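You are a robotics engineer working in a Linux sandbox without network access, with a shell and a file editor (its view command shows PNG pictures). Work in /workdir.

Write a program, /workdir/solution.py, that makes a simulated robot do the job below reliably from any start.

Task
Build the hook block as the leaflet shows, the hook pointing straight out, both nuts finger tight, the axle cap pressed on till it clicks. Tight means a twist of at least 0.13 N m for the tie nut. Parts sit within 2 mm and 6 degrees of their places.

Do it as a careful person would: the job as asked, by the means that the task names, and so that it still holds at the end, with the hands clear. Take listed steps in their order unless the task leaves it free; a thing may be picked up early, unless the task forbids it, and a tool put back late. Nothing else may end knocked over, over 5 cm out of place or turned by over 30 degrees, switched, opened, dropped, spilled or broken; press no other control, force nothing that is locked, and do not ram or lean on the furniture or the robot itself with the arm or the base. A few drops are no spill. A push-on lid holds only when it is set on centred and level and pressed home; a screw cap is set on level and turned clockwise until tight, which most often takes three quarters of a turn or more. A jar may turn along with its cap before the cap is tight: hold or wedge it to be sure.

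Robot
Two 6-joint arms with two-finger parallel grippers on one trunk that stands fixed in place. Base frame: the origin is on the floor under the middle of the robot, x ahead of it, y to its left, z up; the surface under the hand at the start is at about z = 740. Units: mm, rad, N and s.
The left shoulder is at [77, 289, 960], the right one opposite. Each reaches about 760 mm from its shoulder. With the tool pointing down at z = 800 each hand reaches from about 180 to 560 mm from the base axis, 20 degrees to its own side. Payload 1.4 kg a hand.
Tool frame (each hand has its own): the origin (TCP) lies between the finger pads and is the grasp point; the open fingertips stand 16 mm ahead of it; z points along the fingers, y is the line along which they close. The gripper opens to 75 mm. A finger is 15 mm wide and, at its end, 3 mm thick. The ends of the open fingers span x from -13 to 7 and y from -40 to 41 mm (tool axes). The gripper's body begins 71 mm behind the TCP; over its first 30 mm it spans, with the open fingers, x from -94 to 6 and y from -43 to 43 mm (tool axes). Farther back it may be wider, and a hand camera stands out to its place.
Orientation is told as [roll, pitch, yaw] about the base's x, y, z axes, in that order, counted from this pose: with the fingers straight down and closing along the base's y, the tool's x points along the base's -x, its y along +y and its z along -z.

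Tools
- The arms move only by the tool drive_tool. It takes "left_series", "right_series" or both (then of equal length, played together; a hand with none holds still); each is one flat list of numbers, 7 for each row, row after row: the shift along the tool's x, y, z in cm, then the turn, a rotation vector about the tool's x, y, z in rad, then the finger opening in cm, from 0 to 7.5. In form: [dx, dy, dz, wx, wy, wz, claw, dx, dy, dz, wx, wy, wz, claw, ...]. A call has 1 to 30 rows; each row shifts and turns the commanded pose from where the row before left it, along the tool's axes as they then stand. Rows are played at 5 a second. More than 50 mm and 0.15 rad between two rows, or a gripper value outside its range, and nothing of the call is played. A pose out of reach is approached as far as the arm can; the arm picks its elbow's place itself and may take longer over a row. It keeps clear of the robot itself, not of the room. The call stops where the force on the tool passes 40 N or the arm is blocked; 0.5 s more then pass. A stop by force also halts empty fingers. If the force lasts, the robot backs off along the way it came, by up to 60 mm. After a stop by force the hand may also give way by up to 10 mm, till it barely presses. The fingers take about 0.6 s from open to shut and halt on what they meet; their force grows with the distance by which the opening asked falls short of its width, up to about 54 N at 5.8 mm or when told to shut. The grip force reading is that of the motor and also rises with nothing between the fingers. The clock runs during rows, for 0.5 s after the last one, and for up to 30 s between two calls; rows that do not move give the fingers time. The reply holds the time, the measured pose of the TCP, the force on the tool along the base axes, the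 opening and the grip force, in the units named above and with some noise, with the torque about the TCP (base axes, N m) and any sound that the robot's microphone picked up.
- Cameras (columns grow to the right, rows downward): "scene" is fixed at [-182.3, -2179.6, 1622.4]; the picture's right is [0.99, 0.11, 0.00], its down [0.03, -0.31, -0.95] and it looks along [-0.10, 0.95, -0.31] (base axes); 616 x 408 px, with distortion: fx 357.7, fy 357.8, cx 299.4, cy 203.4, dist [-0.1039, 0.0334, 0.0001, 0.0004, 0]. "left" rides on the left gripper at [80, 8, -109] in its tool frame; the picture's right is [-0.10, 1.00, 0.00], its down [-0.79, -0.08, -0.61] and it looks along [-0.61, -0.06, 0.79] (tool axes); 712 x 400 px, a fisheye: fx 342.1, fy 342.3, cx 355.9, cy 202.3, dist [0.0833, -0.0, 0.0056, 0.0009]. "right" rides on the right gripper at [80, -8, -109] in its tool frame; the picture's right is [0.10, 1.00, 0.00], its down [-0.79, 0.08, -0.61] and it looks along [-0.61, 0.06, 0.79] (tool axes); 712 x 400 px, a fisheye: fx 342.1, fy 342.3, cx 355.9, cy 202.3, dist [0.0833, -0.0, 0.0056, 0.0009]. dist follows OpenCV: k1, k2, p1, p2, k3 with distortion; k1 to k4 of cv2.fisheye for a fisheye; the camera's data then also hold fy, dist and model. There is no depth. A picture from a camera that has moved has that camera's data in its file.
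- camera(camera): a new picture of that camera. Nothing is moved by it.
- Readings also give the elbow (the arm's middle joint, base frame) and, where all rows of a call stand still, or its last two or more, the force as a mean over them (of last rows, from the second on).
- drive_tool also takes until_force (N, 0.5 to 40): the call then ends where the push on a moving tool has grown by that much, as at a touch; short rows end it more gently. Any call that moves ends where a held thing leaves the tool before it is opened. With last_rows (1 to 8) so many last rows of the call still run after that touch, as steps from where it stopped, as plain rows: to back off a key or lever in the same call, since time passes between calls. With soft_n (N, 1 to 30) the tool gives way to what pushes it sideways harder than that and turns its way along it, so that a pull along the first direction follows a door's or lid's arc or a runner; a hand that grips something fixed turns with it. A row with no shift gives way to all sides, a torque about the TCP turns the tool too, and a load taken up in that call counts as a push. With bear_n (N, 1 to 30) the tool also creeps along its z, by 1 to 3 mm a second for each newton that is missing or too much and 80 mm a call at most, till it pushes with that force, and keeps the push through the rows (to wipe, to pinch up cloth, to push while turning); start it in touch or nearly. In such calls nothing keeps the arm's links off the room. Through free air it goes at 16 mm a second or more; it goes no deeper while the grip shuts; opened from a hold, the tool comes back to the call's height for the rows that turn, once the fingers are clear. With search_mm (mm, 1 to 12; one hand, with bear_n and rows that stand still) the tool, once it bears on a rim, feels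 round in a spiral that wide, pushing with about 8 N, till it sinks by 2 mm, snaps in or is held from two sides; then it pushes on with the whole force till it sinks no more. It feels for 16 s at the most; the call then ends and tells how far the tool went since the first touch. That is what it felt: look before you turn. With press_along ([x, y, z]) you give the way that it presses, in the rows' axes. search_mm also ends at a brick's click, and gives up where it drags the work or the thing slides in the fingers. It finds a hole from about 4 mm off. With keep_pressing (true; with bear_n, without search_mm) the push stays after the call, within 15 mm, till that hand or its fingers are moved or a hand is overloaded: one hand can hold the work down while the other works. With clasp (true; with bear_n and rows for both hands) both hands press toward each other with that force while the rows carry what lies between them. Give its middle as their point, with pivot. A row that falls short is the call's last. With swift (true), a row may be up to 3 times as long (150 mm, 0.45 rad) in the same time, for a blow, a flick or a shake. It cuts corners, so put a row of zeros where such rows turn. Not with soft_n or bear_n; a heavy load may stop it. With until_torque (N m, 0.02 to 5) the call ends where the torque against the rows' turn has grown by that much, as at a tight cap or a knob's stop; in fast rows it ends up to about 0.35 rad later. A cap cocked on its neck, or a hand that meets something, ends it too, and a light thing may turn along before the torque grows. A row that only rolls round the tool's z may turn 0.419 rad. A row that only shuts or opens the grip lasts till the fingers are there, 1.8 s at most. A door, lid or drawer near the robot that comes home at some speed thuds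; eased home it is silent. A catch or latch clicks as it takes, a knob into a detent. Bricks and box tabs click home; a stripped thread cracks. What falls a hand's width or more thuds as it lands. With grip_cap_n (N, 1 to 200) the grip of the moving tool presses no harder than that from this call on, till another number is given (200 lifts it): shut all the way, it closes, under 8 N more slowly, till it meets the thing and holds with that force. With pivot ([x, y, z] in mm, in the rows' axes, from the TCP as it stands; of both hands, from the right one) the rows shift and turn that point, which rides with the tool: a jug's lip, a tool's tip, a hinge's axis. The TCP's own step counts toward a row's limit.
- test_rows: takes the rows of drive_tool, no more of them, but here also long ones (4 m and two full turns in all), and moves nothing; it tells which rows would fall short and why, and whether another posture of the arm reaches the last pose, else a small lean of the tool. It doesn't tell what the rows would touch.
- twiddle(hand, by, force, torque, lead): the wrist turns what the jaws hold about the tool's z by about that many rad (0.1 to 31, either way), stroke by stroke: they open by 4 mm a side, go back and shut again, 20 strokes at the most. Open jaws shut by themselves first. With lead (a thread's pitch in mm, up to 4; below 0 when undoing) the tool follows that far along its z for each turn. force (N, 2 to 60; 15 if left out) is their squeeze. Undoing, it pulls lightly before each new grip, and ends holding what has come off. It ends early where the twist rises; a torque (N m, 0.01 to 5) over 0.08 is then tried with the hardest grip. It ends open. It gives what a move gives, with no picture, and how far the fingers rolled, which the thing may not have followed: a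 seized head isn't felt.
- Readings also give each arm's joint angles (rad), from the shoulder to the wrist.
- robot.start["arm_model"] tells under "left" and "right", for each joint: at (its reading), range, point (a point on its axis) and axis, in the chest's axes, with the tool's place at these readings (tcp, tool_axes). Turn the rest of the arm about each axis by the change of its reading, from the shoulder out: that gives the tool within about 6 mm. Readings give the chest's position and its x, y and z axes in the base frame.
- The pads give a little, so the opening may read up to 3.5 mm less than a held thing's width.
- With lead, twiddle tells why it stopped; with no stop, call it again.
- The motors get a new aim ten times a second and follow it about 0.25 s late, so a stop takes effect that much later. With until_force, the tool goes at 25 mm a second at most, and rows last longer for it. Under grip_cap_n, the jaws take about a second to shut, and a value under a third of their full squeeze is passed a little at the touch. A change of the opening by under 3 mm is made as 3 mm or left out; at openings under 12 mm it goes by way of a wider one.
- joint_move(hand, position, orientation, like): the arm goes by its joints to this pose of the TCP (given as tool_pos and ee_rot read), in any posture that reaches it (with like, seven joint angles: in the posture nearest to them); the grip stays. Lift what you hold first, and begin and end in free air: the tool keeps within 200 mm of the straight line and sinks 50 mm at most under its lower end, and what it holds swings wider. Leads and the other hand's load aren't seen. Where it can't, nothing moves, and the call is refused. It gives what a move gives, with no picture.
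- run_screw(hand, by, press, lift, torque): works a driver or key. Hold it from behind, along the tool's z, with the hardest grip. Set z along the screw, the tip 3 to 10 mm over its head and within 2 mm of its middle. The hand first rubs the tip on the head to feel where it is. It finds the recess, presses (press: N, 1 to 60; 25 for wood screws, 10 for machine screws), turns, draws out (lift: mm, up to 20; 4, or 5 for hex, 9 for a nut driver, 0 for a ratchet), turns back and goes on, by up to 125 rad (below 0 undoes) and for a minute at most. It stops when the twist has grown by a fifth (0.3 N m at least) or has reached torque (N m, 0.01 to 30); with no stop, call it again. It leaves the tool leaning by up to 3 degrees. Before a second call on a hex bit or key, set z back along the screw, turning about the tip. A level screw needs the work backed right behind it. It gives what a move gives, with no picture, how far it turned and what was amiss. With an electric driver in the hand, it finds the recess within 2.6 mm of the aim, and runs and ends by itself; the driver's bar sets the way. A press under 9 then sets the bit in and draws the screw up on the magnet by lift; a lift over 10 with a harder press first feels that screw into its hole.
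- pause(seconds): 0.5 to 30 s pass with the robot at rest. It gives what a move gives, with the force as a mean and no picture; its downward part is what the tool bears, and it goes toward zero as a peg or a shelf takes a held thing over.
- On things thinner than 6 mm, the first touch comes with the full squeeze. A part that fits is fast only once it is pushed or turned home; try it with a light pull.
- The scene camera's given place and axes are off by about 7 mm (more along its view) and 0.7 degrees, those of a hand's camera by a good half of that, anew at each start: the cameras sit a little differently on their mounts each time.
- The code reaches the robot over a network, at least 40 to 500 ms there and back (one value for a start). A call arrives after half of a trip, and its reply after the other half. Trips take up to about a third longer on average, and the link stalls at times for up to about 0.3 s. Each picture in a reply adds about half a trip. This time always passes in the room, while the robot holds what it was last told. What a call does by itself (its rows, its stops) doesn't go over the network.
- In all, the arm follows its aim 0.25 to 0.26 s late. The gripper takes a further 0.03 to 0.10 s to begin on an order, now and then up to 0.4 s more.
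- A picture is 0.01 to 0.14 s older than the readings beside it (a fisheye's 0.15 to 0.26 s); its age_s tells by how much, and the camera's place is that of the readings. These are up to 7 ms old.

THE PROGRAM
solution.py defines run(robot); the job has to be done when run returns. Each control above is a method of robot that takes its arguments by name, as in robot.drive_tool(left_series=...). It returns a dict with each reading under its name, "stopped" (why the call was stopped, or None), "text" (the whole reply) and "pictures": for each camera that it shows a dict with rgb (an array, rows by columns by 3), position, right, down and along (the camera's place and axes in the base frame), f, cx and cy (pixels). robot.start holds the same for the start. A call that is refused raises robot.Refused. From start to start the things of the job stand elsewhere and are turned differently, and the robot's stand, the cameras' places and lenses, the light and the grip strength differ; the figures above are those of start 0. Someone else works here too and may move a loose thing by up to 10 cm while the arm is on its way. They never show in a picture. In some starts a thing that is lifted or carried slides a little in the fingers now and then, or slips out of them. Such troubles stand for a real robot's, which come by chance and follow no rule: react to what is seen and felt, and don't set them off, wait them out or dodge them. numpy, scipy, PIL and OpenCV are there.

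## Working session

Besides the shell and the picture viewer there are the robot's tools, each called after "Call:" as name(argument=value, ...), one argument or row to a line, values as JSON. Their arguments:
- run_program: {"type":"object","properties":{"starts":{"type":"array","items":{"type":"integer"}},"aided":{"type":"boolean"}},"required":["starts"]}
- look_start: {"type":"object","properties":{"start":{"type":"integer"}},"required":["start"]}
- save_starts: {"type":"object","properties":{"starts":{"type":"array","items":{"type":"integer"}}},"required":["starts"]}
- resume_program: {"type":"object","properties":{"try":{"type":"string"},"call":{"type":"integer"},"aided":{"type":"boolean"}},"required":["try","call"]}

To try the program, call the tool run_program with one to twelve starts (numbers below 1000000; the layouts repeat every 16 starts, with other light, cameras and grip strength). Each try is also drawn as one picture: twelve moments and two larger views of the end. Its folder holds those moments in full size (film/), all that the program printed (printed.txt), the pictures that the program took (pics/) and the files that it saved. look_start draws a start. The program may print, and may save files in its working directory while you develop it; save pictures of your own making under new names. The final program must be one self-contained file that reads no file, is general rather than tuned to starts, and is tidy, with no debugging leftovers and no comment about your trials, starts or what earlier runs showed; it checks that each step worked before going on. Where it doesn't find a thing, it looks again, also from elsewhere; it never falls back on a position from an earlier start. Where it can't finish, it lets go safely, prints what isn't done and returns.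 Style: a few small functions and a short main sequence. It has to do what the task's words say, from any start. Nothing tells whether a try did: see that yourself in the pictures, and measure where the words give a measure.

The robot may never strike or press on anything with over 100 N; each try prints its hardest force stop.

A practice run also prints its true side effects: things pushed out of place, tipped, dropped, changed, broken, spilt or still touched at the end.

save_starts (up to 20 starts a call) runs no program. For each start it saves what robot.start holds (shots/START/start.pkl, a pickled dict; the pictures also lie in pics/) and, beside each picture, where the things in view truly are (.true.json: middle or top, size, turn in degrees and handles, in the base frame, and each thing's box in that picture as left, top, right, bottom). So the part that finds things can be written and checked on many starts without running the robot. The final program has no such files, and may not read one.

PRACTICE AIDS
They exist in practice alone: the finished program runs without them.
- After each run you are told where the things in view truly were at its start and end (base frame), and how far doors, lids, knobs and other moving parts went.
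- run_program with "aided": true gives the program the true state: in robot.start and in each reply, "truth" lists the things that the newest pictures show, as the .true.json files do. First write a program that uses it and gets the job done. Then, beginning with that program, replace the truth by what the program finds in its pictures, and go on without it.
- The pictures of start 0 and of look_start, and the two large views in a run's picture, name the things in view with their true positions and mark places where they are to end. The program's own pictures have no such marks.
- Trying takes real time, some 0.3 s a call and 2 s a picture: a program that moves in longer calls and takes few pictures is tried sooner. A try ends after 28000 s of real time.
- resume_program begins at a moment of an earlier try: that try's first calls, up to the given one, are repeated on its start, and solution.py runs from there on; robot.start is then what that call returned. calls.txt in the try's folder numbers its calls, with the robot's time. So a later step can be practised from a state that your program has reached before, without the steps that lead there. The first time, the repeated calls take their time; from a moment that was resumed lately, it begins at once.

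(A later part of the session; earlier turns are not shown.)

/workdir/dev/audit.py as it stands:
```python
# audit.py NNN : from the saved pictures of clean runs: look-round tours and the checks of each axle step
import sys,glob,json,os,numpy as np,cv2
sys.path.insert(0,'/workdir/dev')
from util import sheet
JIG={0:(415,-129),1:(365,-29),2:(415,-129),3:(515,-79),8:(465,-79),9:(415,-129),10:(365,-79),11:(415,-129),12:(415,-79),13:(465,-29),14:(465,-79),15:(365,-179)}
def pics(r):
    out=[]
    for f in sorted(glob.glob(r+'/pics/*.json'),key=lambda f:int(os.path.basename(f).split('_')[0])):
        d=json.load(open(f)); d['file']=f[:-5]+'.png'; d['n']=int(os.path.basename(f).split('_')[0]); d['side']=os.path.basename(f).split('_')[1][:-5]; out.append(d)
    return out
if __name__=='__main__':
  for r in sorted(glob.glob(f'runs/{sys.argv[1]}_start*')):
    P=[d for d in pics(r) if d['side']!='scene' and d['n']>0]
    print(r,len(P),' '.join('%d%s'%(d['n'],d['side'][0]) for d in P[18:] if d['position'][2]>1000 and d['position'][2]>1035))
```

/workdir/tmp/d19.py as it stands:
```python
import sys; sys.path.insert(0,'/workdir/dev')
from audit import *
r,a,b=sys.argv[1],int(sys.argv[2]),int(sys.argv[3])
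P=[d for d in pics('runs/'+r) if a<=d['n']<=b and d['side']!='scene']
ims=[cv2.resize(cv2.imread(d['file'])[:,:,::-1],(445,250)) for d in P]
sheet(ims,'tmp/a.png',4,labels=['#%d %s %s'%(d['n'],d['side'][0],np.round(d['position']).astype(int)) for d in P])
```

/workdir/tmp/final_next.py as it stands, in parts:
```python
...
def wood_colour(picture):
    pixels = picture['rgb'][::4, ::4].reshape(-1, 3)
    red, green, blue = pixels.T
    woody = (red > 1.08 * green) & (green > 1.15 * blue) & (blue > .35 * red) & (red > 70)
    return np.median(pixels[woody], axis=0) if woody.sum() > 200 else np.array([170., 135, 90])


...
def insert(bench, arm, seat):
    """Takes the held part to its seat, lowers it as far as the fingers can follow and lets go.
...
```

View /workdir/tmp/a.png

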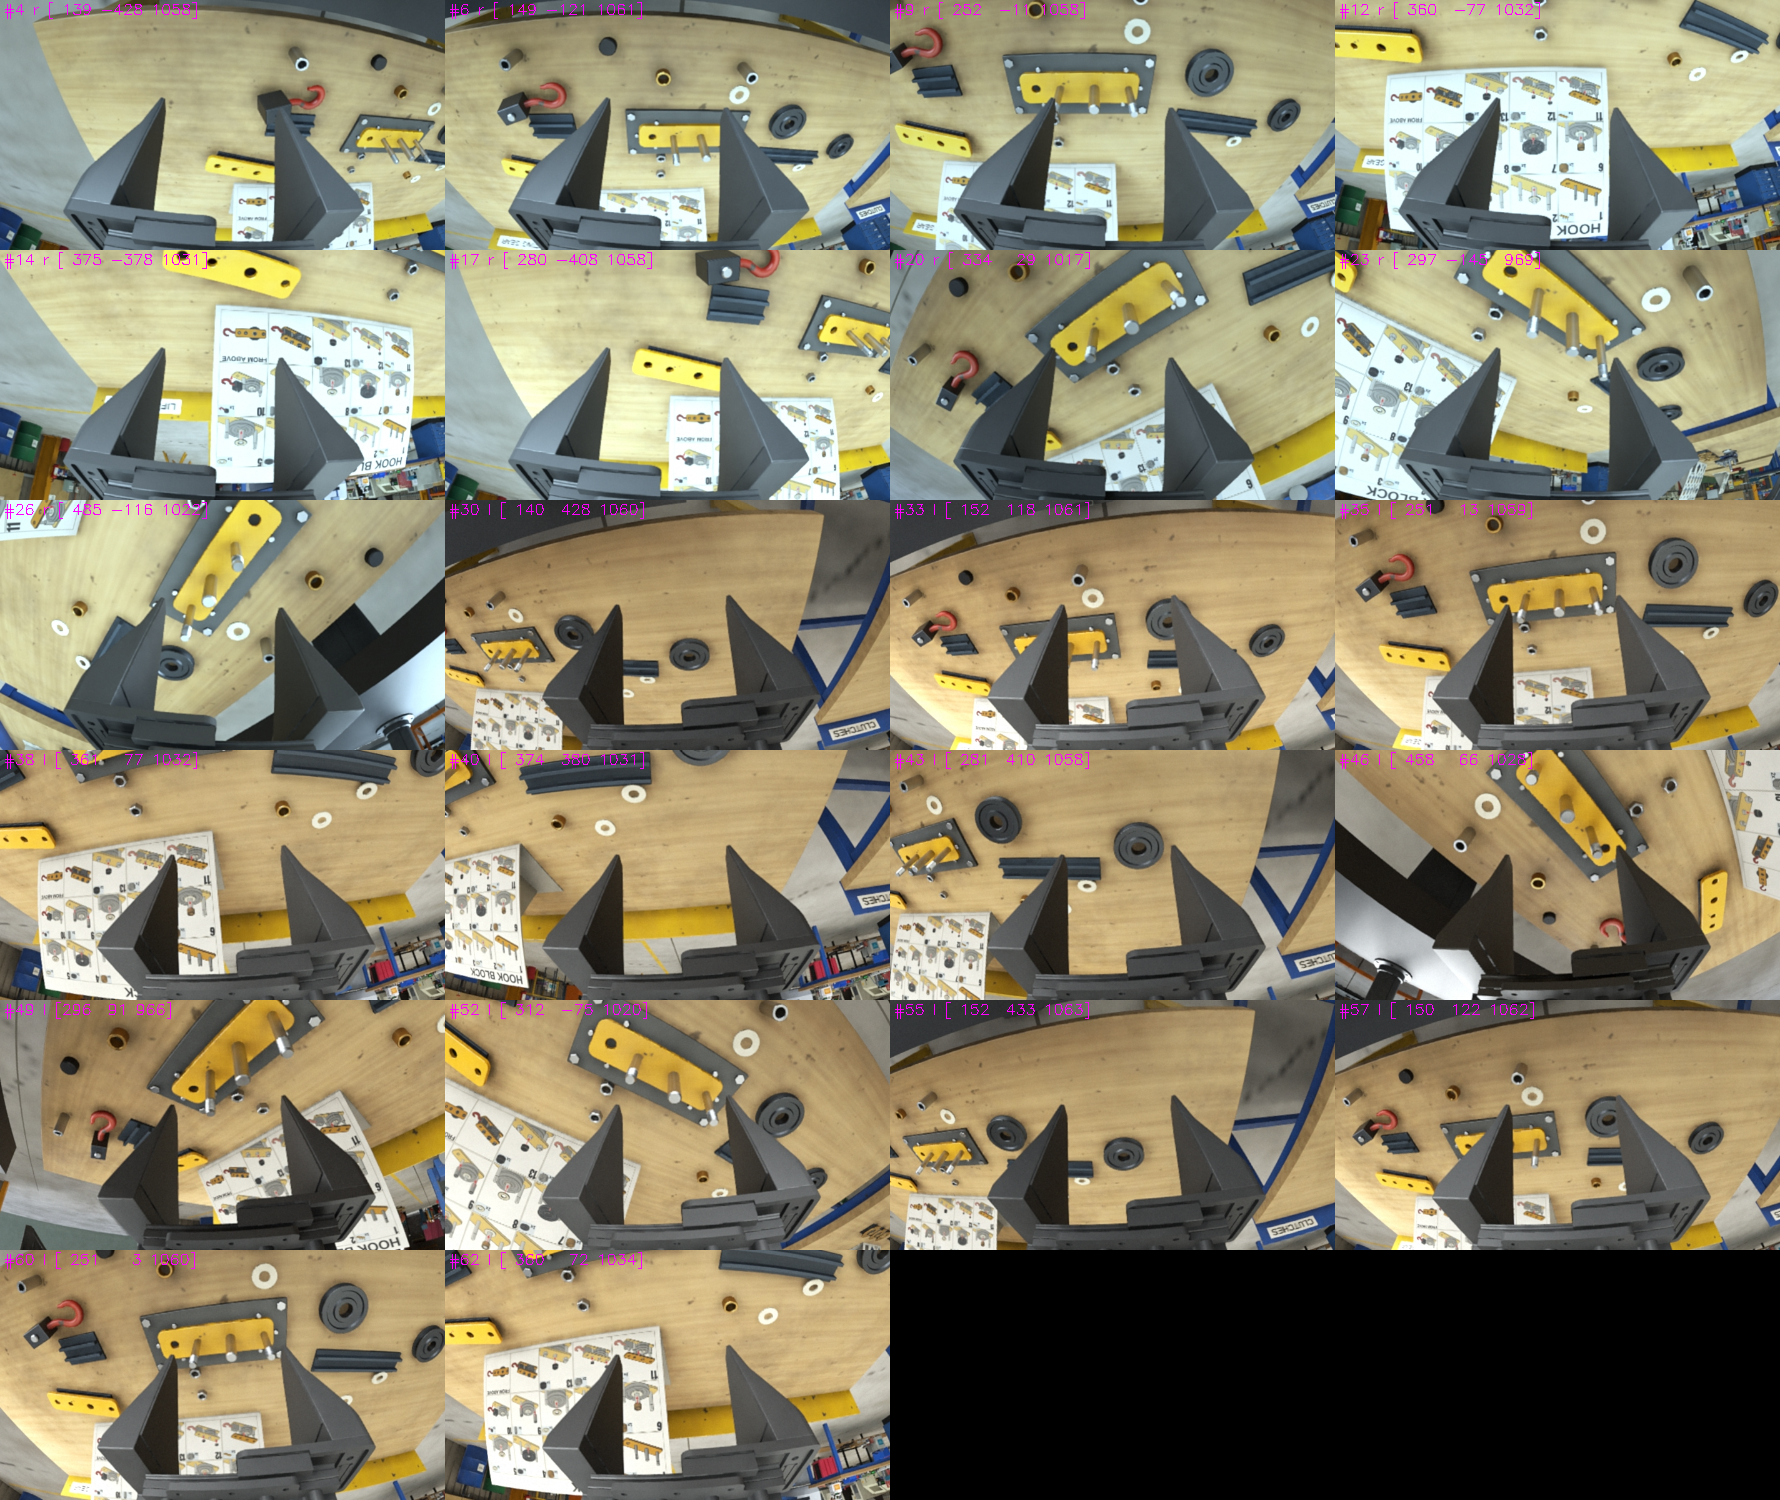

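```bash
cd /workdir && cat dev/replay.py | head -60; cat dev/hdr.py; head -8 runs/059_start279/calls.txt | cut -c1-300; cat runs/059_start279/pics/004_right.json; cat dev/devlib.py | head -70; cat dev/mk.sh
```

```text
# replay.py RUN 'sx,sy,sz' ... : replays the calibration filter on a logged run; prints prediction errors
exec(open('/workdir/dev/hdr.py').read())
import hashlib
run=sys.argv[1]; variants=[eval(v) for v in sys.argv[2:]]
LOG,VS=pickle.load(open(f'/workdir/runs/{run}/log.pkl','rb'))
trace=open(f'/workdir/runs/{run}/trace.txt').read()
marks=[int(trace.split(f'CHECKPOINT {i} call ')[1].split()[0]) for i in range(15) if f'CHECKPOINT {i} call ' in trace]
blocks=[getbench(run,k).block() for k in range(len(marks))]
jig=[t for d in VS for t in (d['truth'] or []) if t['name']=='studded cheek'][0]; J=np.array([*jig['centre'][:2],740.]); JT=pose(J,(0,0,np.radians(jig['yaw']+90)))
D0=Arm.DOUBT.copy(); RES={}
for side in('right','left'):
    old=[a for a in getbench(run,0).arms if a.side==side][0]; snaps=[]; last=None
    for c in LOG:
        if side+'_joint angles' in c[4]: last=c[4]
        if c[2]=='camera' and c[3]['camera']==side:
            snaps.append((c[1],np.array(last[side+'_joint angles'])[JOINTS],pose(last[side+'_tool_pos'],Rotation.from_euler('xyz',last[side+'_ee_rot']).as_matrix())@DOWN))
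    U={}
    for d in VS:
        if d['side']==side: U.setdefault(hashlib.md5(d['picture']['rgb']).digest(),[]).append(d)
    U=list(U.values()); assert len(U)==len(snaps),(len(U),len(snaps))
    arms=[]
    for v in variants:
        a=Arm.__new__(Arm); a.__dict__.update(old.__dict__); D=D0.copy(); D[24:27,24:27]=np.diag(np.square(v[:3])); a.DOUBT=a.doubt=D; a.state=np.zeros(33); a.q_seen=snaps[0][1]; arms.append(a)
    def pic(k): p=dict(U[k][0]['picture']); p['rgb']=cv2.imdecode(p['rgb'],1); return p
    P=[pic(k) for k in range(9)]
    order=np.argsort([-spot_jig(old.view(P[k],U[k][0]['tool'],OPEN))[1] for k in range(6)])
    for a in arms:
        def L(k): n,q,r=snaps[k]; return a.learn(a.view(P[k],a.tool(q,r),OPEN),q,JIG_SOLIDS)
        for k in (*order,6,7,8): L(k)
        a.doubt=a.DOUBT/4
        for k in (7,6,8,*order): L(k)
    for k in range(9,len(U)):
        d=U[k][0]; n,q,r=snaps[k]; tag=d['tag'].split()[0]; block=blocks[max(i for i,m in enumerate(marks) if m<=n)]
        learns=tag in('align','enter','inspect','peek','sound','straddle','touch')
        if not learns and tag!='locate': continue
        p=pic(k); item=d['item']; truth=None
        if item and tag!='inspect':
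            kind=KINDS[item[0]]; c=carry(item[1],(-1.8,-40,28) if kind is CROSSHEAD else (0,0,kind.bodies[0][4]/2)); key=kind.name.split()[-1]
            T=[carry(inv(JT),t['centre']) for t in d['truth'] or [] if (t['name'].split()[-1]==key or t['name'].split()[0]==key in('crosshead','spacer')) and t['name']!='studded cheek']
            if T: truth=min(T,key=lambda t:norm(t-c))
        for i,a in enumerate(arms):
            tool=a.tool(q,r)
            if learns:
                v=a.view(p,tool,d['width'])
                if tag=='peek': a.doubt=a.doubt+a.DOUBT/100*variants[i][3]
                m=a.learn(v,q,block+(KINDS[item[0]].solids(item[1]) if item else []))
                if m>.35 and norm(q-a.__dict__.get('qq',0))>.3: RES.setdefault((side,'jig',i),[]).append(norm(gap(tool,v.T@inv(a.mount))[3:]))
                a.qq=q; cam=v.T
            else: cam=tool@a.mount
            if truth is not None:
                e=truth-carry(cam@inv(d['T']),c)
                if tag=='locate' and norm(e)<30: RES.setdefault((side,'loc',i),[]).append(norm(e))
                if tag=='align' and kind is CHEEK and item[1][2,3]<90: RES.setdefault((side,'cheek',i),[]).append(norm(e[:2]))
    for what in('jig','loc','cheek'):
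        if (side,what,0) in RES: print(run,side.ljust(5),what.ljust(5),'n%2d'%len(RES[side,what,0]),' | '.join('%.1f %4.1f'%(np.mean(RES.get((side,what,i),[0])),np.max(RES.get((side,what,i),[0]))) for i in range(len(arms))),*([a.state[24:27].round(0) for a in arms[1:]] if what=='loc' else []))
import sys,pickle,glob,time; sys.path.insert(0,'/workdir/dev')
for f in sorted(glob.glob('/workdir/src/[a-y]_*.py')): exec(compile(open(f).read(),f,'exec'))
from util import load,pics,sheet,camR
from base import ori
np.set_printoptions(linewidth=200,suppress=True,precision=2)
DEG=np.array([57.3,57.3,57.3,1,1,1])
def draw(view,items,crop=None,k=3,gamma=.8):
    """items: list of (T,outline or shape,colour)"""
    im=(255*(view.rgb.clip(0,255)/255)**gamma).astype('u1'); pts=[]
    for T,o,col in items:
        if callable(o): o=o(carry(inv(T),view.T[:3,3]))
        pts.append((view.project(carry(T,o[:,:3])),col))
    if crop is None: x0,y0,x1,y1=0,0,712,400
    elif np.isscalar(crop):
        m=(pts[0][0].min(0)+pts[0][0].max(0))/2; x0=int(np.clip(m[0]-crop,0,712-2*crop));y0=int(np.clip(m[1]-crop,0,400-2*crop));x1=x0+2*crop;y1=y0+2*crop
    else: x0,y0,x1,y1=crop
    im=cv2.resize(im[y0:y1,x0:x1],None,fx=k,fy=k,interpolation=cv2.INTER_CUBIC)
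    for uv,col in pts:
        for u,v in uv:
            if abs(u)<2000 and abs(v)<2000: cv2.circle(im,(int(((u-x0+.5)*k-.5)*16),int(((v-y0+.5)*k-.5)*16)),14,col,-1,cv2.LINE_AA,4)
    return im
def getlog(run):
    LOG,VS=pickle.load(open(f'/workdir/runs/{run}/log.pkl','rb')); out=[]
    hue_of={s:np.median([wood_colour(dict(rgb=cv2.imdecode(d['picture']['rgb'],1))) for d in [d for d in VS if d['side']==s][:9]] or [np.ones(3)],axis=0) for s in('left','right')}
    for d in VS:
        p=dict(d['picture']); p['rgb']=cv2.imdecode(p['rgb'],1)
        class A: mount=d['mount']; hue=hue_of[d['side']]
        v=Arm.view(A,p,d['T']@inv(d['mount']),d['width']); v.__dict__.update({k:d[k] for k in d if k not in('picture','T')}); v.picture=p; out.append(v)
    return LOG,out
def getviews(run,filt):
    LOG,VS=pickle.load(open(f'/workdir/runs/{run}/log.pkl','rb'))
    hue_of={s:np.median([wood_colour(dict(rgb=cv2.imdecode(d['picture']['rgb'],1))) for d in [d for d in VS if d['side']==s][:9]] or [np.ones(3)],axis=0) for s in('left','right')}
    for d in VS:
        if not filt(d): continue
        p=dict(d['picture']); p['rgb']=cv2.imdecode(p['rgb'],1)
        class A: mount=d['mount']; hue=hue_of[d['side']]
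        v=Arm.view(A,p,d['T']@inv(d['mount']),d['width']); v.__dict__.update({k:d[k] for k in d if k not in('picture','T')}); yield v
def getbench(run,k):
    A,busy,F,B,L=pickle.load(open(f'/workdir/runs/{run}/bench_{k}.pkl','rb')); b=Bench.__new__(Bench); b.arms=[]
    for s in A:
        a=Arm.__new__(Arm); a.__dict__.update(s); a.failed=[]; a.kind=None; b.arms.append(a)
    P=lambda L:[Part(KINDS[k],T,s) for k,T,s in L]
    b.doubted=[]; b.inland=np.float32(GROUND[...,0]+210); b.busy=b.arms[busy]; b.fixtures=F; b.built=P(B); b.loose=P(L); return b
1 4.0 s drive_tool
2 8.5 s drive_tool
3 8.9 s camera
4 13.5 s drive_tool
5 13.9 s camera
6 17.1 s drive_tool
7 17.5 s camera
8 20.4 s drive_tool
{"position": [139.2, -428.0, 1058.4], "right": [-0.0969, 0.9952, -0.0054], "down": [0.7847, 0.0797, 0.6149], "along": [0.6124, 0.0553, -0.7886], "f": 342.1, "cx": 355.9, "cy": 202.3, "fy": 342.3, "dist": [0.0833, -0.0, 0.0056, 0.0009], "model": "fisheye", "age_s": 0.234}# ---- dev only
import sys, pickle, os, time, traceback, base64
np.set_printoptions(linewidth=200,suppress=True,precision=2)
DEG=np.array([57.3,57.3,57.3,1,1,1])
LOG=[]
class Spy:
    def __init__(s,robot): s.r=robot; s.start=robot.start; s.Refused=robot.Refused; s.n=0; s.truth=robot.start.get('truth'); s.npic=0
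    def __getattr__(s,name):
        f=getattr(s.r,name)
        def call(**kw):
            rep=f(**kw); s.n+=1
            if 'truth' in rep: s.truth=rep['truth']
            if name=='camera': s.npic+=1
            if any('leant' in k for k in rep): tr('EVENT #%d'%s.n,[k for k in rep if 'leant' in k])
            if rep.get('heard') or 'left the tool' in str(rep.get('stopped')): tr('EVENT #%d'%s.n,rep.get('heard'),str(rep.get('stopped'))[:70])
            LOG.append(('call',s.n,name,kw,{k:v for k,v in rep.items() if k!='pictures'}))
            return rep
        return call
_view=Arm.view
class Rec: pass
def _v(self,picture,tool,width):
    v=_view(self,picture,tool,width); r=v.rec=Rec(); r.picture=dict(picture,rgb=cv2.imencode('.png',picture['rgb'])[1])
    r.side=self.side; r.tool=tool; r.width=width; r.n=self.robot.n; r.truth=self.robot.truth; r.mount=self.mount; r.T0=v.T0=v.T.copy(); r.T=v.T; r.item=None; r.tag=sys._getframe(2).f_code.co_name+' '+STEP[0]
    VIEWS.append(r); return v
VIEWS=[]; Arm.view=_v
def dump(): pickle.dump((LOG,[r.__dict__ for r in VIEWS]),open('log.pkl','wb'))
def arm_state(a): return {k:v for k,v in a.__dict__.items() if k not in('robot','reply','kind')}
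def true_of(robot,name,J):
    return [np.array(t['centre'])-J for t in robot.truth if t['name']==name]
def st(a,tag):
    r=a.reply; h=a.side
    print(tag,'tip',carry(a.tool(),(0,0,16)),'F',r[h+'_ft_force'],'M',r[h+'_wrist_torque'],'w',a.width,'g',r[h+'_finger_force'],(r['stopped'] or '')[28:90],r['time'],'#',a.robot.n)
def restore(robot,fn):
    arms=[]
    for s in pickle.load(open(fn,'rb')):
        a=Arm.__new__(Arm); a.__dict__.update(s); a.robot=robot; a.reply=robot.start
        if a.side+'_tool_pos' in robot.start: a.take(robot.start)
        arms.append(a)
    return arms

STEP=['']; TR=open('trace.txt','w')
def tr(*a): print(*a,file=TR,flush=True)
def st(a,tag):
    r=a.reply; h=a.side
    tr(' ',tag,'#%d'%a.robot.n,'tip',carry(a.tool(),(0,0,16)).round(1),'load',a.load()[:3,3].round(1),'F',r[h+'_ft_force'],'w',a.width,(r['stopped'] or '')[28:90],r.get('heard',''))
def save(b,k):
    P=lambda L:[(KINDS.index(p.kind),p.T,p.score) for p in L]
    pickle.dump(([arm_state(a) for a in b.arms],b.arms.index(b.busy),b.fixtures,P(b.built),P(b.loose)),open(f'bench_{k}.pkl','wb')); tr('CHECKPOINT',k,'call',b.busy.robot.n)
def load_bench(robot,run,k):
    A,busy,F,B,L=pickle.load(open(f'/workdir/runs/{run}/bench_{k}.pkl','rb')); b=Bench.__new__(Bench); b.arms=[]
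    for s in A:
        a=Arm.__new__(Arm); a.failed=[]; a.clicked=False; a.kind=None; a.hue=np.array([180.,150,113]); a.__dict__.update(s); a.robot=robot; a.reply=robot.start; b.arms.append(a)
        if a.side+'_tool_pos' in robot.start: a.take(robot.start)
    P=lambda L:[Part(KINDS[k],T,s) for k,T,s in L]
    b.doubted=[]; b.inland=np.float32(GROUND[...,0]+210); b.busy=b.arms[busy]; b.fixtures=F; b.built=P(B); b.loose=P(L); return b
def wrap(owner,name,after):
    f=owner[name] if isinstance(owner,dict) else getattr(owner,name)
    def g(*a,**k):
        r=f(*a,**k); after(r,*a,**k); return r
    if isinstance(owner,dict): owner[name]=g
    else: setattr(owner,name,g)
G=globals(); JIG=[None]
def truths(robot,kind):
    for t in robot.truth or []:
        if t['name']=='studded cheek': JIG[0]=np.array([*t['centre'][:2],740.])
    if JIG[0] is None or not robot.truth: return []
    key=kind.name.split()[-1]
    return [(np.array(t['centre'])-JIG[0],t['tilt'],t['yaw']) for t in robot.truth if (t['name'].split()[-1]==key or t['name'].split()[0]==key in('crosshead','spacer')) and t['name']!='studded cheek']
def nearest_truth(robot,kind,T):
#!/bin/sh
# mk.sh "dev/xN.py more.py" [run step]
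cd /workdir; cat src/[a-y]_*.py dev/devlib.py $1 > solution.py
if [ -n "$2" ]; then echo "RESUME=('$2',$3)" >> solution.py; grep "CHECKPOINT $3 " runs/$2/trace.txt; else echo "RESUME=None" >> solution.py; fi
python3 -m py_compile solution.py
```

```bash
cd /workdir && cat src/j_handling.py src/y_steps.py src/z_main.py
```

```text
# ---------------------------------------------------------------- handling

def locate(bench, arm, part, search):
    """Corrects a part's pose from a close look, unless something hides it."""
    doubt = spread(max(.015, part.look.wobble / 2), .1, 5, 2.5)
    seen = match(arm.look(), part, doubt, bench.solids(), search, .65)
    if part.kind is CROSSHEAD:
        over = match(seen.view, dataclasses.replace(seen, T=seen.T @ HOOK_OVER), doubt, bench.solids(), 6, .65)
        if over.score > max(SURE, seen.score + .03):
            bench.loose.append(over)
            raise Trouble('the crosshead lies the other way up')
    if seen.score > .25:
        part.T = seen.T
    elif in_sight(seen.view, part, bench.block()):
        bench.doubt(part)
        raise Trouble(f'the {part.kind.name} is no longer in its place')


def reach_for(bench, arm, move):
    """Brings the open fingers round a part. Returns whether they stand on what it lies on."""
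    arm.opening = OPEN
    arm.travel(raised(move.part.T @ move.reach, HOVER))
    locate(bench, arm, move.part, 16)
    arm.go(raised(move.part.T @ move.reach, 26), 2)
    locate(bench, arm, move.part, 6)
    arm.opening, tool = arm.span + move.part.kind.spare, move.part.T @ move.reach
    arm.go(raised(tool, 22))
    below = carry(raised(tool, -5), [(x, side * (arm.span / 2 + 2), TIP) for x in (-6, 4) for side in (1, -1)])
    standing = min(distance_to(solid, below).min() for solid in [TABLE, *bench.solids()]) < 0
    arm.drive([arm.as_read(raised(tool, 3 * standing))], 6)
    if standing:
        arm.press(3)
    return standing


def take(bench, move):
    """Grips a part, measures how it lies in the fingers and lifts it."""
    arm, part, kind = bench.use(move.arm), move.part, move.part.kind
    arm.span, arm.grip = kind.widths[move.grip], kind.grips[move.grip]
    bench.loose.remove(part)
    standing = reach_for(bench, arm, move)
    tool = part.T @ move.reach
    if norm(gap(arm.tool(), tool)[3:]) < 8:
        arm.jaws(0, kind.force)
    arm.kind = kind
    if not arm.holds():
        let_go(arm)
        raise Trouble(f'the fingers missed the {kind.name}')
    offset = gap(arm.tool(), tool)[3:]
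    flush = standing and part.T[2, 2] > .995 and part.T[2, 3] < 8 and min(0, part.T[2, 3]) - 4 < offset[2] < 4
    guess = arm.tool() @ pose(offset * (1, 1, not flush) @ tool[:3, :3] * (1, 0, 1)) @ inv(arm.grip)
    T, arm.match, _ = arm.look().fit(kind.outline, guess, spread(.025, .04, 2.2, .35 if flush else 1.3), search=10)
    arm.held = arm.taken = inv(arm.tool()) @ (T if arm.match > .25 else guess)
    arm.lift(30)
    if not arm.holds():
        raise Trouble(f'the {kind.name} left the fingers')


def watch(bench, arm, most=.19):
    """Looks at the jig and at the held part, which may have sunk or swung a little. Returns whether it is seen."""
    if not arm.holds():
        raise Trouble(f'the {arm.kind.name} left the fingers')
    view, outline, sway = arm.look(), arm.kind.outline, arm.kind.sway
    arm.learn(view, arm.q, bench.block() + arm.kind.solids(arm.load()))
    tool, pads = view.T @ inv(arm.mount), pose((0, 0, TIP - 4))
    lever = np.eye(6)
    lever[3:, :3] = np.cross(np.eye(3), (tool @ arm.taken - tool @ pads)[:3, 3]).T
    firm = lever @ spread(sway, .04, .15 + 5 * sway, .6) @ lever.T
    loose = lever @ spread(sway, .04, arm.kind.play, 3) @ lever.T
    T, seen, _ = view.fit(outline, tool @ arm.taken, firm, start=tool @ arm.held)
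    swings = [pads @ pose(turn=k * sway * axis) @ inv(pads) for axis in np.eye(3)[:2] for k in range(-4, 5)]
    slid, better, _ = max((view.fit(outline, tool @ swing @ arm.taken, loose, search=22) for swing in swings),
                          key=lambda fit: fit[1])
    if better > max(.3, seen + (.08 if seen < .8 * arm.match else .2)):
        T, seen, arm.taken = slid, better, inv(tool) @ slid
    if seen < max(.2, .45 * arm.match):
        return False
    arm.held = inv(tool) @ T
    if norm(rotvec(arm.grip @ arm.held)) > most:
        raise Trouble(f'the {arm.kind.name} lies badly in the fingers')
    return True


def align(bench, arm, goal):
    """Brings the held part to a pose."""
    for tries in range(8):
        watch(bench, arm)
        miss = gap(arm.load(), goal)
        if norm(miss[3:5]) < .45 + .15 * tries and abs(miss[5]) < 2.5 and norm(miss[:3]) < .02 + .004 * tries:
            return
        arm.go(goal @ inv(arm.held), .4)


def let_go(arm):
    arm.jaws(arm.span + arm.kind.spare)
    arm.kind = None
    arm.rise()


def set_down(bench, arm, wish=None):
    """Puts the held part down on a free place, the one wished for or else the easiest. The table sets it straight."""
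    arm.held = inv(arm.grip)
    places = free_places(bench, arm.kind, arm.load()[:3, 3]).reshape(-1, 4, 4) if wish is None else wish[None]
    place = raised(best_goal(bench, arm, raised(places, 6), -RELAY * places[:, 2, 2]), -6)
    arm.travel(raised(place, 45) @ arm.grip)
    arm.drive([arm.as_read(raised(place, 6) @ arm.grip)], 8)
    arm.press(3)
    bench.loose.append(Part(arm.kind, place, .5))
    let_go(arm)


def enter(bench, arm, seat):
    """Lowers the held part onto its shaft or into its hole. Returns whether it is in."""
    for radius, depth in (.7, arm.load()[2, 3] - seat.mouth + 3), (1.3, 0):
        arm.stir(radius, depth)
        arm.shift((0, 0, -4 if depth else -2), 2)
        seen, T = watch(bench, arm, .4), arm.load()
        aside = norm(T[:2, 3] - (0, seat.y))
        if not seen or T[2, 2] < .96 or aside > 5:
            return False
        if seat.mouth - T[2, 3] > max(4.6, 2.2 * aside):
            return True
    arm.gauge(seat.mouth - .2)
    return False


def sound(bench, arm, seat):
    """Stands the held part beside its hole for a moment, to learn just how it lies in the fingers."""
    spot = pose((0, seat.y - 16, seat.mouth))
    arm.travel(raised(spot, 20) @ inv(arm.held))
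    watch(bench, arm)
    arm.go(raised(spot, 6) @ inv(arm.held), 1.5)
    arm.press(3, 12)
    watch(bench, arm)
    arm.gauge(seat.mouth)
    arm.lift(30)


def peek(bench, arm, above):
    """Over its seat the cheek hides the jig: looks at it from either side, with the arm bent and loaded alike."""
    shoulder = pose(carry(arm.base, arm.points[0]))
    places = np.array([shoulder @ spin(swing) @ inv(shoulder) @ above for swing in (0, -.17, .17)])
    costs = rate(arm, CHEEK, places, bench.solids(), held=True)[:, 0]
    for place in places[1:][costs[1:] < costs[0] + 8]:
        arm.travel(place @ inv(arm.held))
        watch(bench, arm)


def insert(bench, arm, seat):
    """Takes the held part to its seat, lowers it as far as the fingers can follow and lets go.

    Distances along the camera's line of sight are the least sure, so further tries aim a little off along it.
    """
    if seat.kind is CROSSHEAD:
        sound(bench, arm, seat)
    for bias in 0, -.7, .9, -1.6:
        goal = best_goal(bench, arm, *seat.releases())
        ahead = unit((goal @ inv(arm.held))[:3, 0] * (1, 1, 0))
        entry = pose(bias * ahead) @ raised(goal, seat.mouth - goal[2, 3])
        if seat.kind is CHEEK:
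            peek(bench, arm, raised(entry, 15))
        arm.travel(raised(entry, 20) @ inv(arm.held))
        align(bench, arm, raised(entry, 3.5))
        if enter(bench, arm, seat):
            arm.shift((0, 0, min(0, goal[2, 3] - arm.load()[2, 3])), 5, until_force=15)
            if goal[2, 3] < seat.z + 1:
                arm.press(3)
            return let_go(arm)
        arm.rise()
    raise Trouble(f'the {seat.kind.name} did not go on')


def recover(bench):
    """After trouble, sets down what the hand still holds. Returns whether the hand has lost a part."""
    arm = bench.busy
    arm.rise()
    if arm.holds():
        try:
            set_down(bench, arm)
        except Trouble:
            if arm.holds():
                raise
    lost, arm.kind = arm.kind is not None, None
    return lost


# ---------------------------------------------------------------- checking a seat

LEANS = [np.eye(4)] + [pose(turn=lean * T[:3, 0]) for T in ROUND[::3] for lean in (.14, .28)]
SWINGS = [spin(yaw) for yaw in np.linspace(-1.5, 1.5, 61)]


def on_shaft(view, seat, solids):
    """The part on a seat's shaft, at the height and with the lean that fit best."""
    kind, leaning = seat.kind, seat.kind in (WASHER, SHEAVE, CHEEK)
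    turns = LEANS if leaning else {NUT: ROUND[:4], CROSSHEAD: SWINGS}.get(kind, ROUND[:1])
    heights = np.arange(0, seat.mouth - seat.z + 2, 3.6)
    poses = np.array([raised(seat.pose(), z) @ turn for z in heights for turn in turns])
    likely = colour_match(view, kind.looks[0], poses, solids) - poses[:, 2, 3] / 500 + (poses[:, 2, 3] < seat.z + 12)
    doubt = spread(.06 if leaning else .01, .15, 1 if kind is SHEAVE else .25, 3)
    tries = [match(view, Part(kind, poses[k]), doubt, solids, 0) for k in np.argsort(-likely)[:92]]
    return max(tries, key=lambda part: part.score + .06 * seat.holds(part))


def inspect(bench, seat):
    """Looks at a seat, from other sides too if need be. Returns the part there, home or not, or else None."""
    arm = bench.busy
    arm.opening = OPEN
    for yaw in 0, .8, -.8:
        arm.travel(arm.drawn_in(hand_pose(0, seat.y, 140, yaw, .15) @ pose((15, 0, 0)))[0])
        view = arm.look()
        arm.learn(view, arm.q, bench.block() + seat.kind.solids(seat.pose()))
        part = on_shaft(view, seat, bench.block())
        if part.score > .27:
            return part
    return None


def touch(bench, part, seat, opening):
    """Sets the fingertips, opened so far along its lean, on the top of a part in the block. Returns the arm."""
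    lean, top = part.T[:3, 2] * (1, 1, 0), part.T[2, 3] + part.kind.top
    grips = np.array([grip(top + 4 + norm(lean) * opening / 2, tilt) for tilt in TILTS])
    tools = (pose((0, seat.y, 0)) @ ROUND[:, None] @ grips).reshape(-1, 4, 4)
    others = [solid for solid in bench.solids(part) if solid[0][2, 3] + solid[4] > top + 4]
    room = crowding(raised(tools, -12), (opening,), others) + 25 * norm(np.cross(tools[:, :3, 1], lean), axis=1)
    arm, best = handiest(bench, lambda arm: strain(arm, tools) + room, f'the top of the {part.kind.name}')
    tool, arm.opening = tools[best], opening
    arm.travel(raised(tool, max(20, STUD_TOP + TIP + 8 - tool[2, 3])))
    arm.learn(arm.look(), arm.q, bench.block() + part.solids())
    arm.go(tool, 1)
    arm.press(4, 12)
    return arm


def settle(bench, seat):
    """Checks that a part is on its seat, and pushes it home if it sticks. Returns it, or None if it is not there."""
    for force in 20, 26, 30, 30, None:
        part = inspect(bench, seat)
        if part is None or seat.holds(part):
            return part
        if force:
            arm = touch(bench, part, seat, min(44, 1.6 * part.kind.bodies[0][1]))
            arm.press(force / 2, 10)
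            arm.press(force, 10)
            arm.rise()
    raise Trouble(f'the {seat.kind.name} sticks above its seat')
# ---------------------------------------------------------------- the job

SEATS = [Seat(WASHER, AXLE, 16, AXLE_TOP), Seat(BUSH, AXLE, 19, AXLE_TOP), Seat(SHEAVE, AXLE, 19, AXLE_TOP),
         Seat(WASHER, AXLE, 35, AXLE_TOP), Seat(BUSH, AXLE, 38, AXLE_TOP), Seat(SHEAVE, AXLE, 38, AXLE_TOP),
         Seat(WASHER, AXLE, 54, AXLE_TOP), *(Seat(SPACER, y, 16, STUD_TOP) for y in STUDS),
         Seat(CROSSHEAD, HOOK_HOLE, 8.5, CHEEK_TOP), Seat(CHEEK, 0, 58, STUD_TOP),
         *(Seat(NUT, y, 76, STUD_TOP) for y in STUDS), Seat(CAP, AXLE, 67.5, AXLE_TOP)]


def fetch(bench, seat):
    """Takes a part to its seat, or a step nearer. Returns whether it may now be there."""
    move = plan(bench, seat)
    if not np.isfinite(move.cost):
        bench.doubt(move.part)
        return False
    try:
        take(bench, move)
        if move.seats:
            insert(bench, move.arm, seat)
        else:
            set_down(bench, move.arm, move.goal)
        return move.seats
    except Trouble:
        move.arm.failed.append(move.arm.q)
        return recover(bench)


def fill(bench, seat):
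    """Fetches parts for a seat till one is seen to sit there. Returns it."""
    for _ in range(12):
        bench.search(seat.kind)
        part = fetch(bench, seat) and settle(bench, seat)
        if part:
            return part
    raise Trouble(f'the {seat.kind.name} could not be put in its place')


def build(bench, seat):
    """One step of the leaflet."""
    for arm in bench.arms:
        arm.failed, arm.clicked = [], False
    part = fill(bench, seat)
    part.T = seat.pose() @ spin(rotvec(part.T)[2])
    bench.built.append(part)
    if seat.kind is NUT:
        tighten(bench, part)
    if seat.kind is CAP:
        snap_on(bench, part, seat)


def withdraw(bench):
    """Sets down what the hand may still hold, and takes the hand clear of the work."""
    arm = bench.busy
    if arm.kind is None:
        arm.jaws(max(arm.opening, arm.width + 14) if arm.width < 60 else OPEN)
    with contextlib.suppress(Trouble):
        recover(bench)
    if arm.holds():
        for _ in range(3):
            arm.press(3, 30)
        let_go(arm)
    with contextlib.suppress(Trouble):
        arm.park()


def run(robot):
    bench, left = Bench(robot), list(SEATS)
    try:
        bench.survey()
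        while left:
            build(bench, left[0])
            left.pop(0)
        straighten(bench, next(seat for seat in SEATS if seat.kind is CROSSHEAD))
        print('The hook block is built.')
    except Exception as trouble:
        print(f'Stopped: {trouble}. Not done:', ', '.join([seat.kind.name for seat in left] + ['hook straight out']))
    withdraw(bench)
```

```bash
cd /workdir && cat > tmp/w1.py <<'E'
exec(open('/workdir/dev/hdr.py').read())
import audit
for r in sorted(glob.glob('runs/05[89]_start*')):
    P=audit.pics(r); s=r[5:]
    for side in('right','left'):
        W=[wood_colour(dict(rgb=cv2.imread(d['file'])[:,:,::-1])) for d in P if d['side']==side and d['n']>0][:6]
        h=np.median(W,0); s+='  %s rg %.2f gb %.2f'%(h.astype(int),h[0]/h[1],h[1]/h[2])
    print(s)
P=audit.pics('runs/059_start279')
print(' '.join('%d%s%d'%(d['n'],d['side'][0],d['position'][2]) for d in P))
E
python3 tmp/w1.py; python3 tmp/d19.py 059_start279 63 125
```

```text
058_start205  [187 163 116] rg 1.15 gb 1.41  [178 150 108] rg 1.19 gb 1.39
058_start209  [182 151 107] rg 1.21 gb 1.41  [144 119  84] rg 1.21 gb 1.41
058_start215  [164 137 103] rg 1.20 gb 1.33  [181 151 109] rg 1.20 gb 1.39
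058_start260  [211 170 124] rg 1.24 gb 1.37  [189 155 113] rg 1.22 gb 1.38
058_start261  [162 135  94] rg 1.20 gb 1.44  [152 121  84] rg 1.26 gb 1.44
058_start262  [200 167 120] rg 1.20 gb 1.39  [172 151 110] rg 1.14 gb 1.37
058_start264  [213 179 130] rg 1.18 gb 1.38  [202 163 115] rg 1.24 gb 1.42
058_start265  [170 142 104] rg 1.20 gb 1.37  [173 154 116] rg 1.12 gb 1.32
058_start266  [179 153 114] rg 1.17 gb 1.34  [169 147 109] rg 1.15 gb 1.35
058_start269  [181 153 111] rg 1.19 gb 1.38  [182 154 111] rg 1.19 gb 1.39
058_start270  [215 177 129] rg 1.22 gb 1.37  [196 167 122] rg 1.17 gb 1.37
058_start271  [216 185 135] rg 1.17 gb 1.37  [189 168 125] rg 1.12 gb 1.34
059_start272  [185 163 129] rg 1.13 gb 1.26  [196 161 117] rg 1.22 gb 1.38
059_start273  [156 137 105] rg 1.14 gb 1.30  [142 121  89] rg 1.17 gb 1.36
059_start274  [179 153 118] rg 1.17 gb 1.30  [197 171 132] rg 1.15 gb 1.30
059_start275  [187 167 127] rg 1.12 gb 1.31  [201 176 132] rg 1.14 gb 1.34
059_start276  [160 133  89] rg 1.20 gb 1.50  [181 148  99] rg 1.22 gb 1.49
059_start277  [241 196 139] rg 1.23 gb 1.41  [190 154 109] rg 1.23 gb 1.42
059_start278  [152 129  99] rg 1.18 gb 1.30  [155 133 104] rg 1.16 gb 1.28
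059_start279  [159 133  81] rg 1.19 gb 1.65  [187 160 113] rg 1.17 gb 1.42
059_start280  [191 160 118] rg 1.19 gb 1.36  [188 154 111] rg 1.22 gb 1.39
059_start281  [217 185 138] rg 1.17 gb 1.34  [198 164 118] rg 1.21 gb 1.39
059_start285  [206 171 120] rg 1.21 gb 1.42  [202 166 116] rg 1.22 gb 1.42
059_start287  [182 153 110] rg 1.19 gb 1.38  [188 158 116] rg 1.19 gb 1.36
0l1139 0s2140 0r1133 4r1058 6r1060 9r1058 12r1032 14r1030 17r1058 20r1017 23r968 26r1022 30l1059 33l1060 35l1058 38l1031 40l1031 43l1058 46l1027 49l966 52l1020 55l1062 57l1062 60l1060 62l1034 65l1032 67l1060 71r1068 73r1063 76r1063 78r1035 80r1037 83r1065 88l905 91l876 100l853 103l949 109l934 114l932 117l921 124l976 126l1060 128l1062 131l1060 133l1032 135l1035 137l1060 141r1068 143r1061 145r1062 147r1036 150r1036 152r1066 154r1005 157r1008 159r1008 161r978 163r973 165r1003 169l1001 171l998 173l1000 175l972 178l969 180l997 182l1006 184l1000 187l1002 189l972 191l975 193l1002 197r1006 199r994 201r997 203r969 205r972 208r1002
```

View /workdir/tmp/a.png

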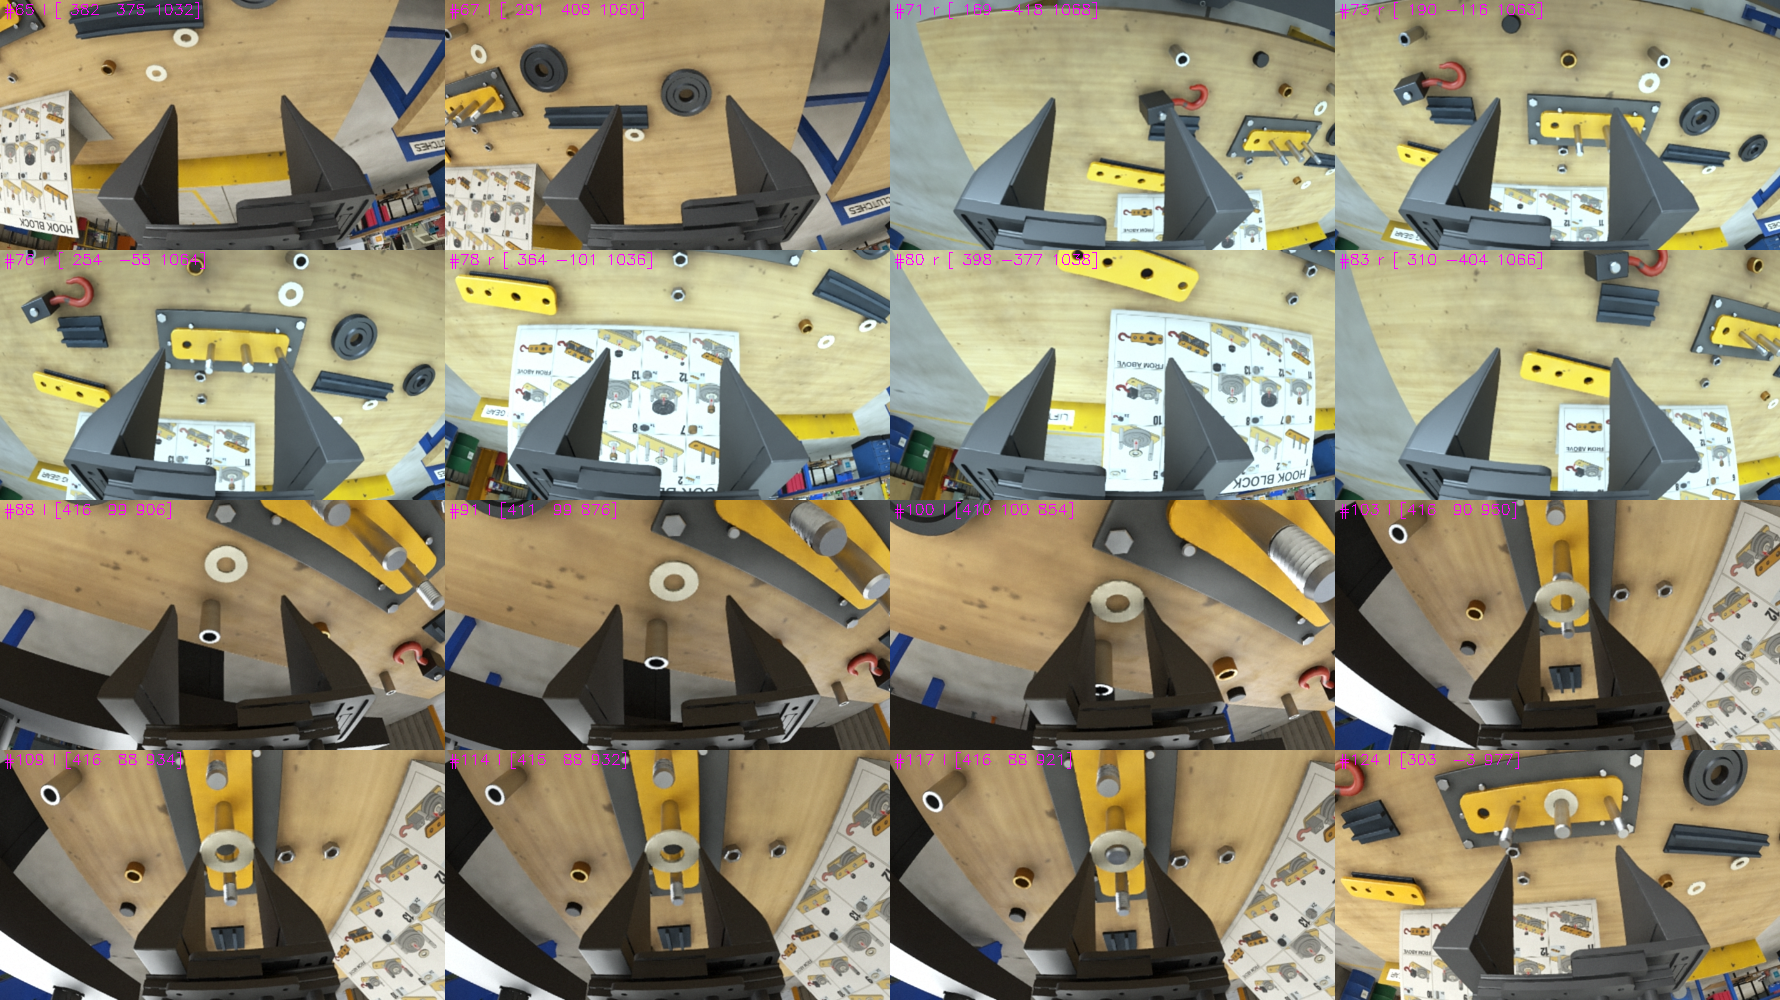

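```bash
cd /workdir
python3 - <<'E'
import sys; sys.path.insert(0,'dev')
import audit,numpy as np
P=audit.pics('runs/059_start278')
print(' '.join('%d%s(%d,%d,%d)'%(d['n'],d['side'][0],*d['position']) for d in P if d['n']>470))
E
grep -v -E '^[0-9]+ [0-9.]+ s (drive_tool|camera)$' runs/059_start278/calls.txt | head
```

```text
473r(281,-406,1058) 475r(460,-92,930) 477r(454,-90,905) 484r(452,-89,878) 495l(224,10,905) 497l(223,8,874) 505l(224,7,847) 510l(246,-68,978) 513l(273,-152,980) 515l(292,0,980) 517l(123,423,1062) 519l(137,111,1061) 521l(248,-2,1062) 523l(350,74,1032) 525l(354,379,1036) 527l(261,406,1062) 529l(239,16,940) 531l(244,16,902) 543l(117,425,1068) 545l(140,112,1060) 547l(249,-3,1060) 549l(350,75,1034) 551l(353,376,1035) 553l(264,407,1063) 556r(292,-153,903) 559r(291,-153,871) 563r(293,-151,851) 567r(257,-87,979) 569r(295,-164,974) 571r(281,-6,979) 573r(141,-424,1061) 575r(151,-112,1063) 577r(252,-15,1062) 579r(362,-76,1035) 581r(372,-376,1028) 583r(283,-407,1060) 587l(256,50,903) 589l(258,50,872) 600l(123,424,1066) 602l(139,110,1063) 604l(246,0,1057) 606l(349,75,1036) 608l(356,376,1034) 610l(261,405,1061) 614r(283,-126,930) 616r(287,-124,898) 627r(143,-423,1061) 629r(155,-113,1063) 631r(249,-16,1063) 633r(364,-75,1032) 635r(373,-377,1030) 637r(280,-405,1059) 640l(262,48,902) 642l(265,48,873) 654l(120,424,1067) 656l(138,112,1060) 658l(250,-2,1062) 660l(351,75,1032) 662l(355,376,1036) 664l(261,408,1060) 667r(283,-128,928) 669r(287,-124,899) 678r(141,-426,1064) 680r(155,-112,1060) 682r(247,-14,1061) 684r(360,-76,1034) 686r(372,-376,1030) 688r(283,-405,1055) 691l(120,421,1065) 693l(139,112,1061) 695l(246,0,1060) 697l(350,74,1036) 699l(357,378,1031) 701l(260,404,1064) 703l(162,360,999) 705l(163,43,997) 707l(286,-80,1003) 710l(385,-14,974) 712l(390,292,968) 714l(286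,341,996) 717r(175,-481,1000) 719r(191,-170,994) 721r(303,-48,996) 723r(410,-158,974) 725r(419,-458,970) 727r(319,-462,997) 729r(166,-366,999) 731r(176,-47,1006) 733r(298,79,1004) 735r(399,14,975) 737r(408,-288,969) 739r(307,-343,995) 743l(170,481,1009) 745l(176,170,1003) 747l(295,42,1005) 749l(398,158,976) 751l(398,459,976) 753l(301,466,1006)
```

```bash
cd /workdir && python3 tmp/d19.py 059_start278 380 486; python3 - <<'E'
import sys; sys.path.insert(0,'dev')
import audit,numpy as np
P=audit.pics('runs/059_start278')
print(' '.join('%d%s(%d,%d,%d)'%(d['n'],d['side'][0],*d['position']) for d in P if 300<d['n']<475))
E
```

```text
301r(225,147,926) 304r(231,151,896) 313r(229,155,871) 317r(393,-127,962) 322r(390,-127,944) 326r(391,-126,944) 330r(391,-126,935) 335r(255,-62,979) 337r(290,-332,942) 339r(287,-332,911) 346r(288,-330,883) 350r(375,-189,990) 353r(374,-190,971) 356r(374,-190,961) 361r(256,-118,977) 365l(255,233,944) 367l(257,231,915) 374l(256,232,889) 377l(428,42,1001) 382l(428,42,983) 386l(428,42,974) 391l(253,1,979) 394r(427,-40,930) 397r(431,-43,892) 405r(431,-42,869) 409r(373,-256,928) 413r(372,-247,916) 416r(373,-232,938) 419r(373,-232,920) 424r(374,-232,920) 430r(373,-231,920) 433r(372,-232,911) 439r(255,-159,976) 441r(450,-462,935) 443r(453,-460,909) 450r(452,-459,881) 456r(256,-89,976) 458r(295,-162,974) 460r(280,-6,976) 462r(140,-424,1059) 464r(154,-112,1065) 466r(248,-16,1063) 468r(364,-76,1033) 470r(372,-377,1032) 473r(281,-406,1058)
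```

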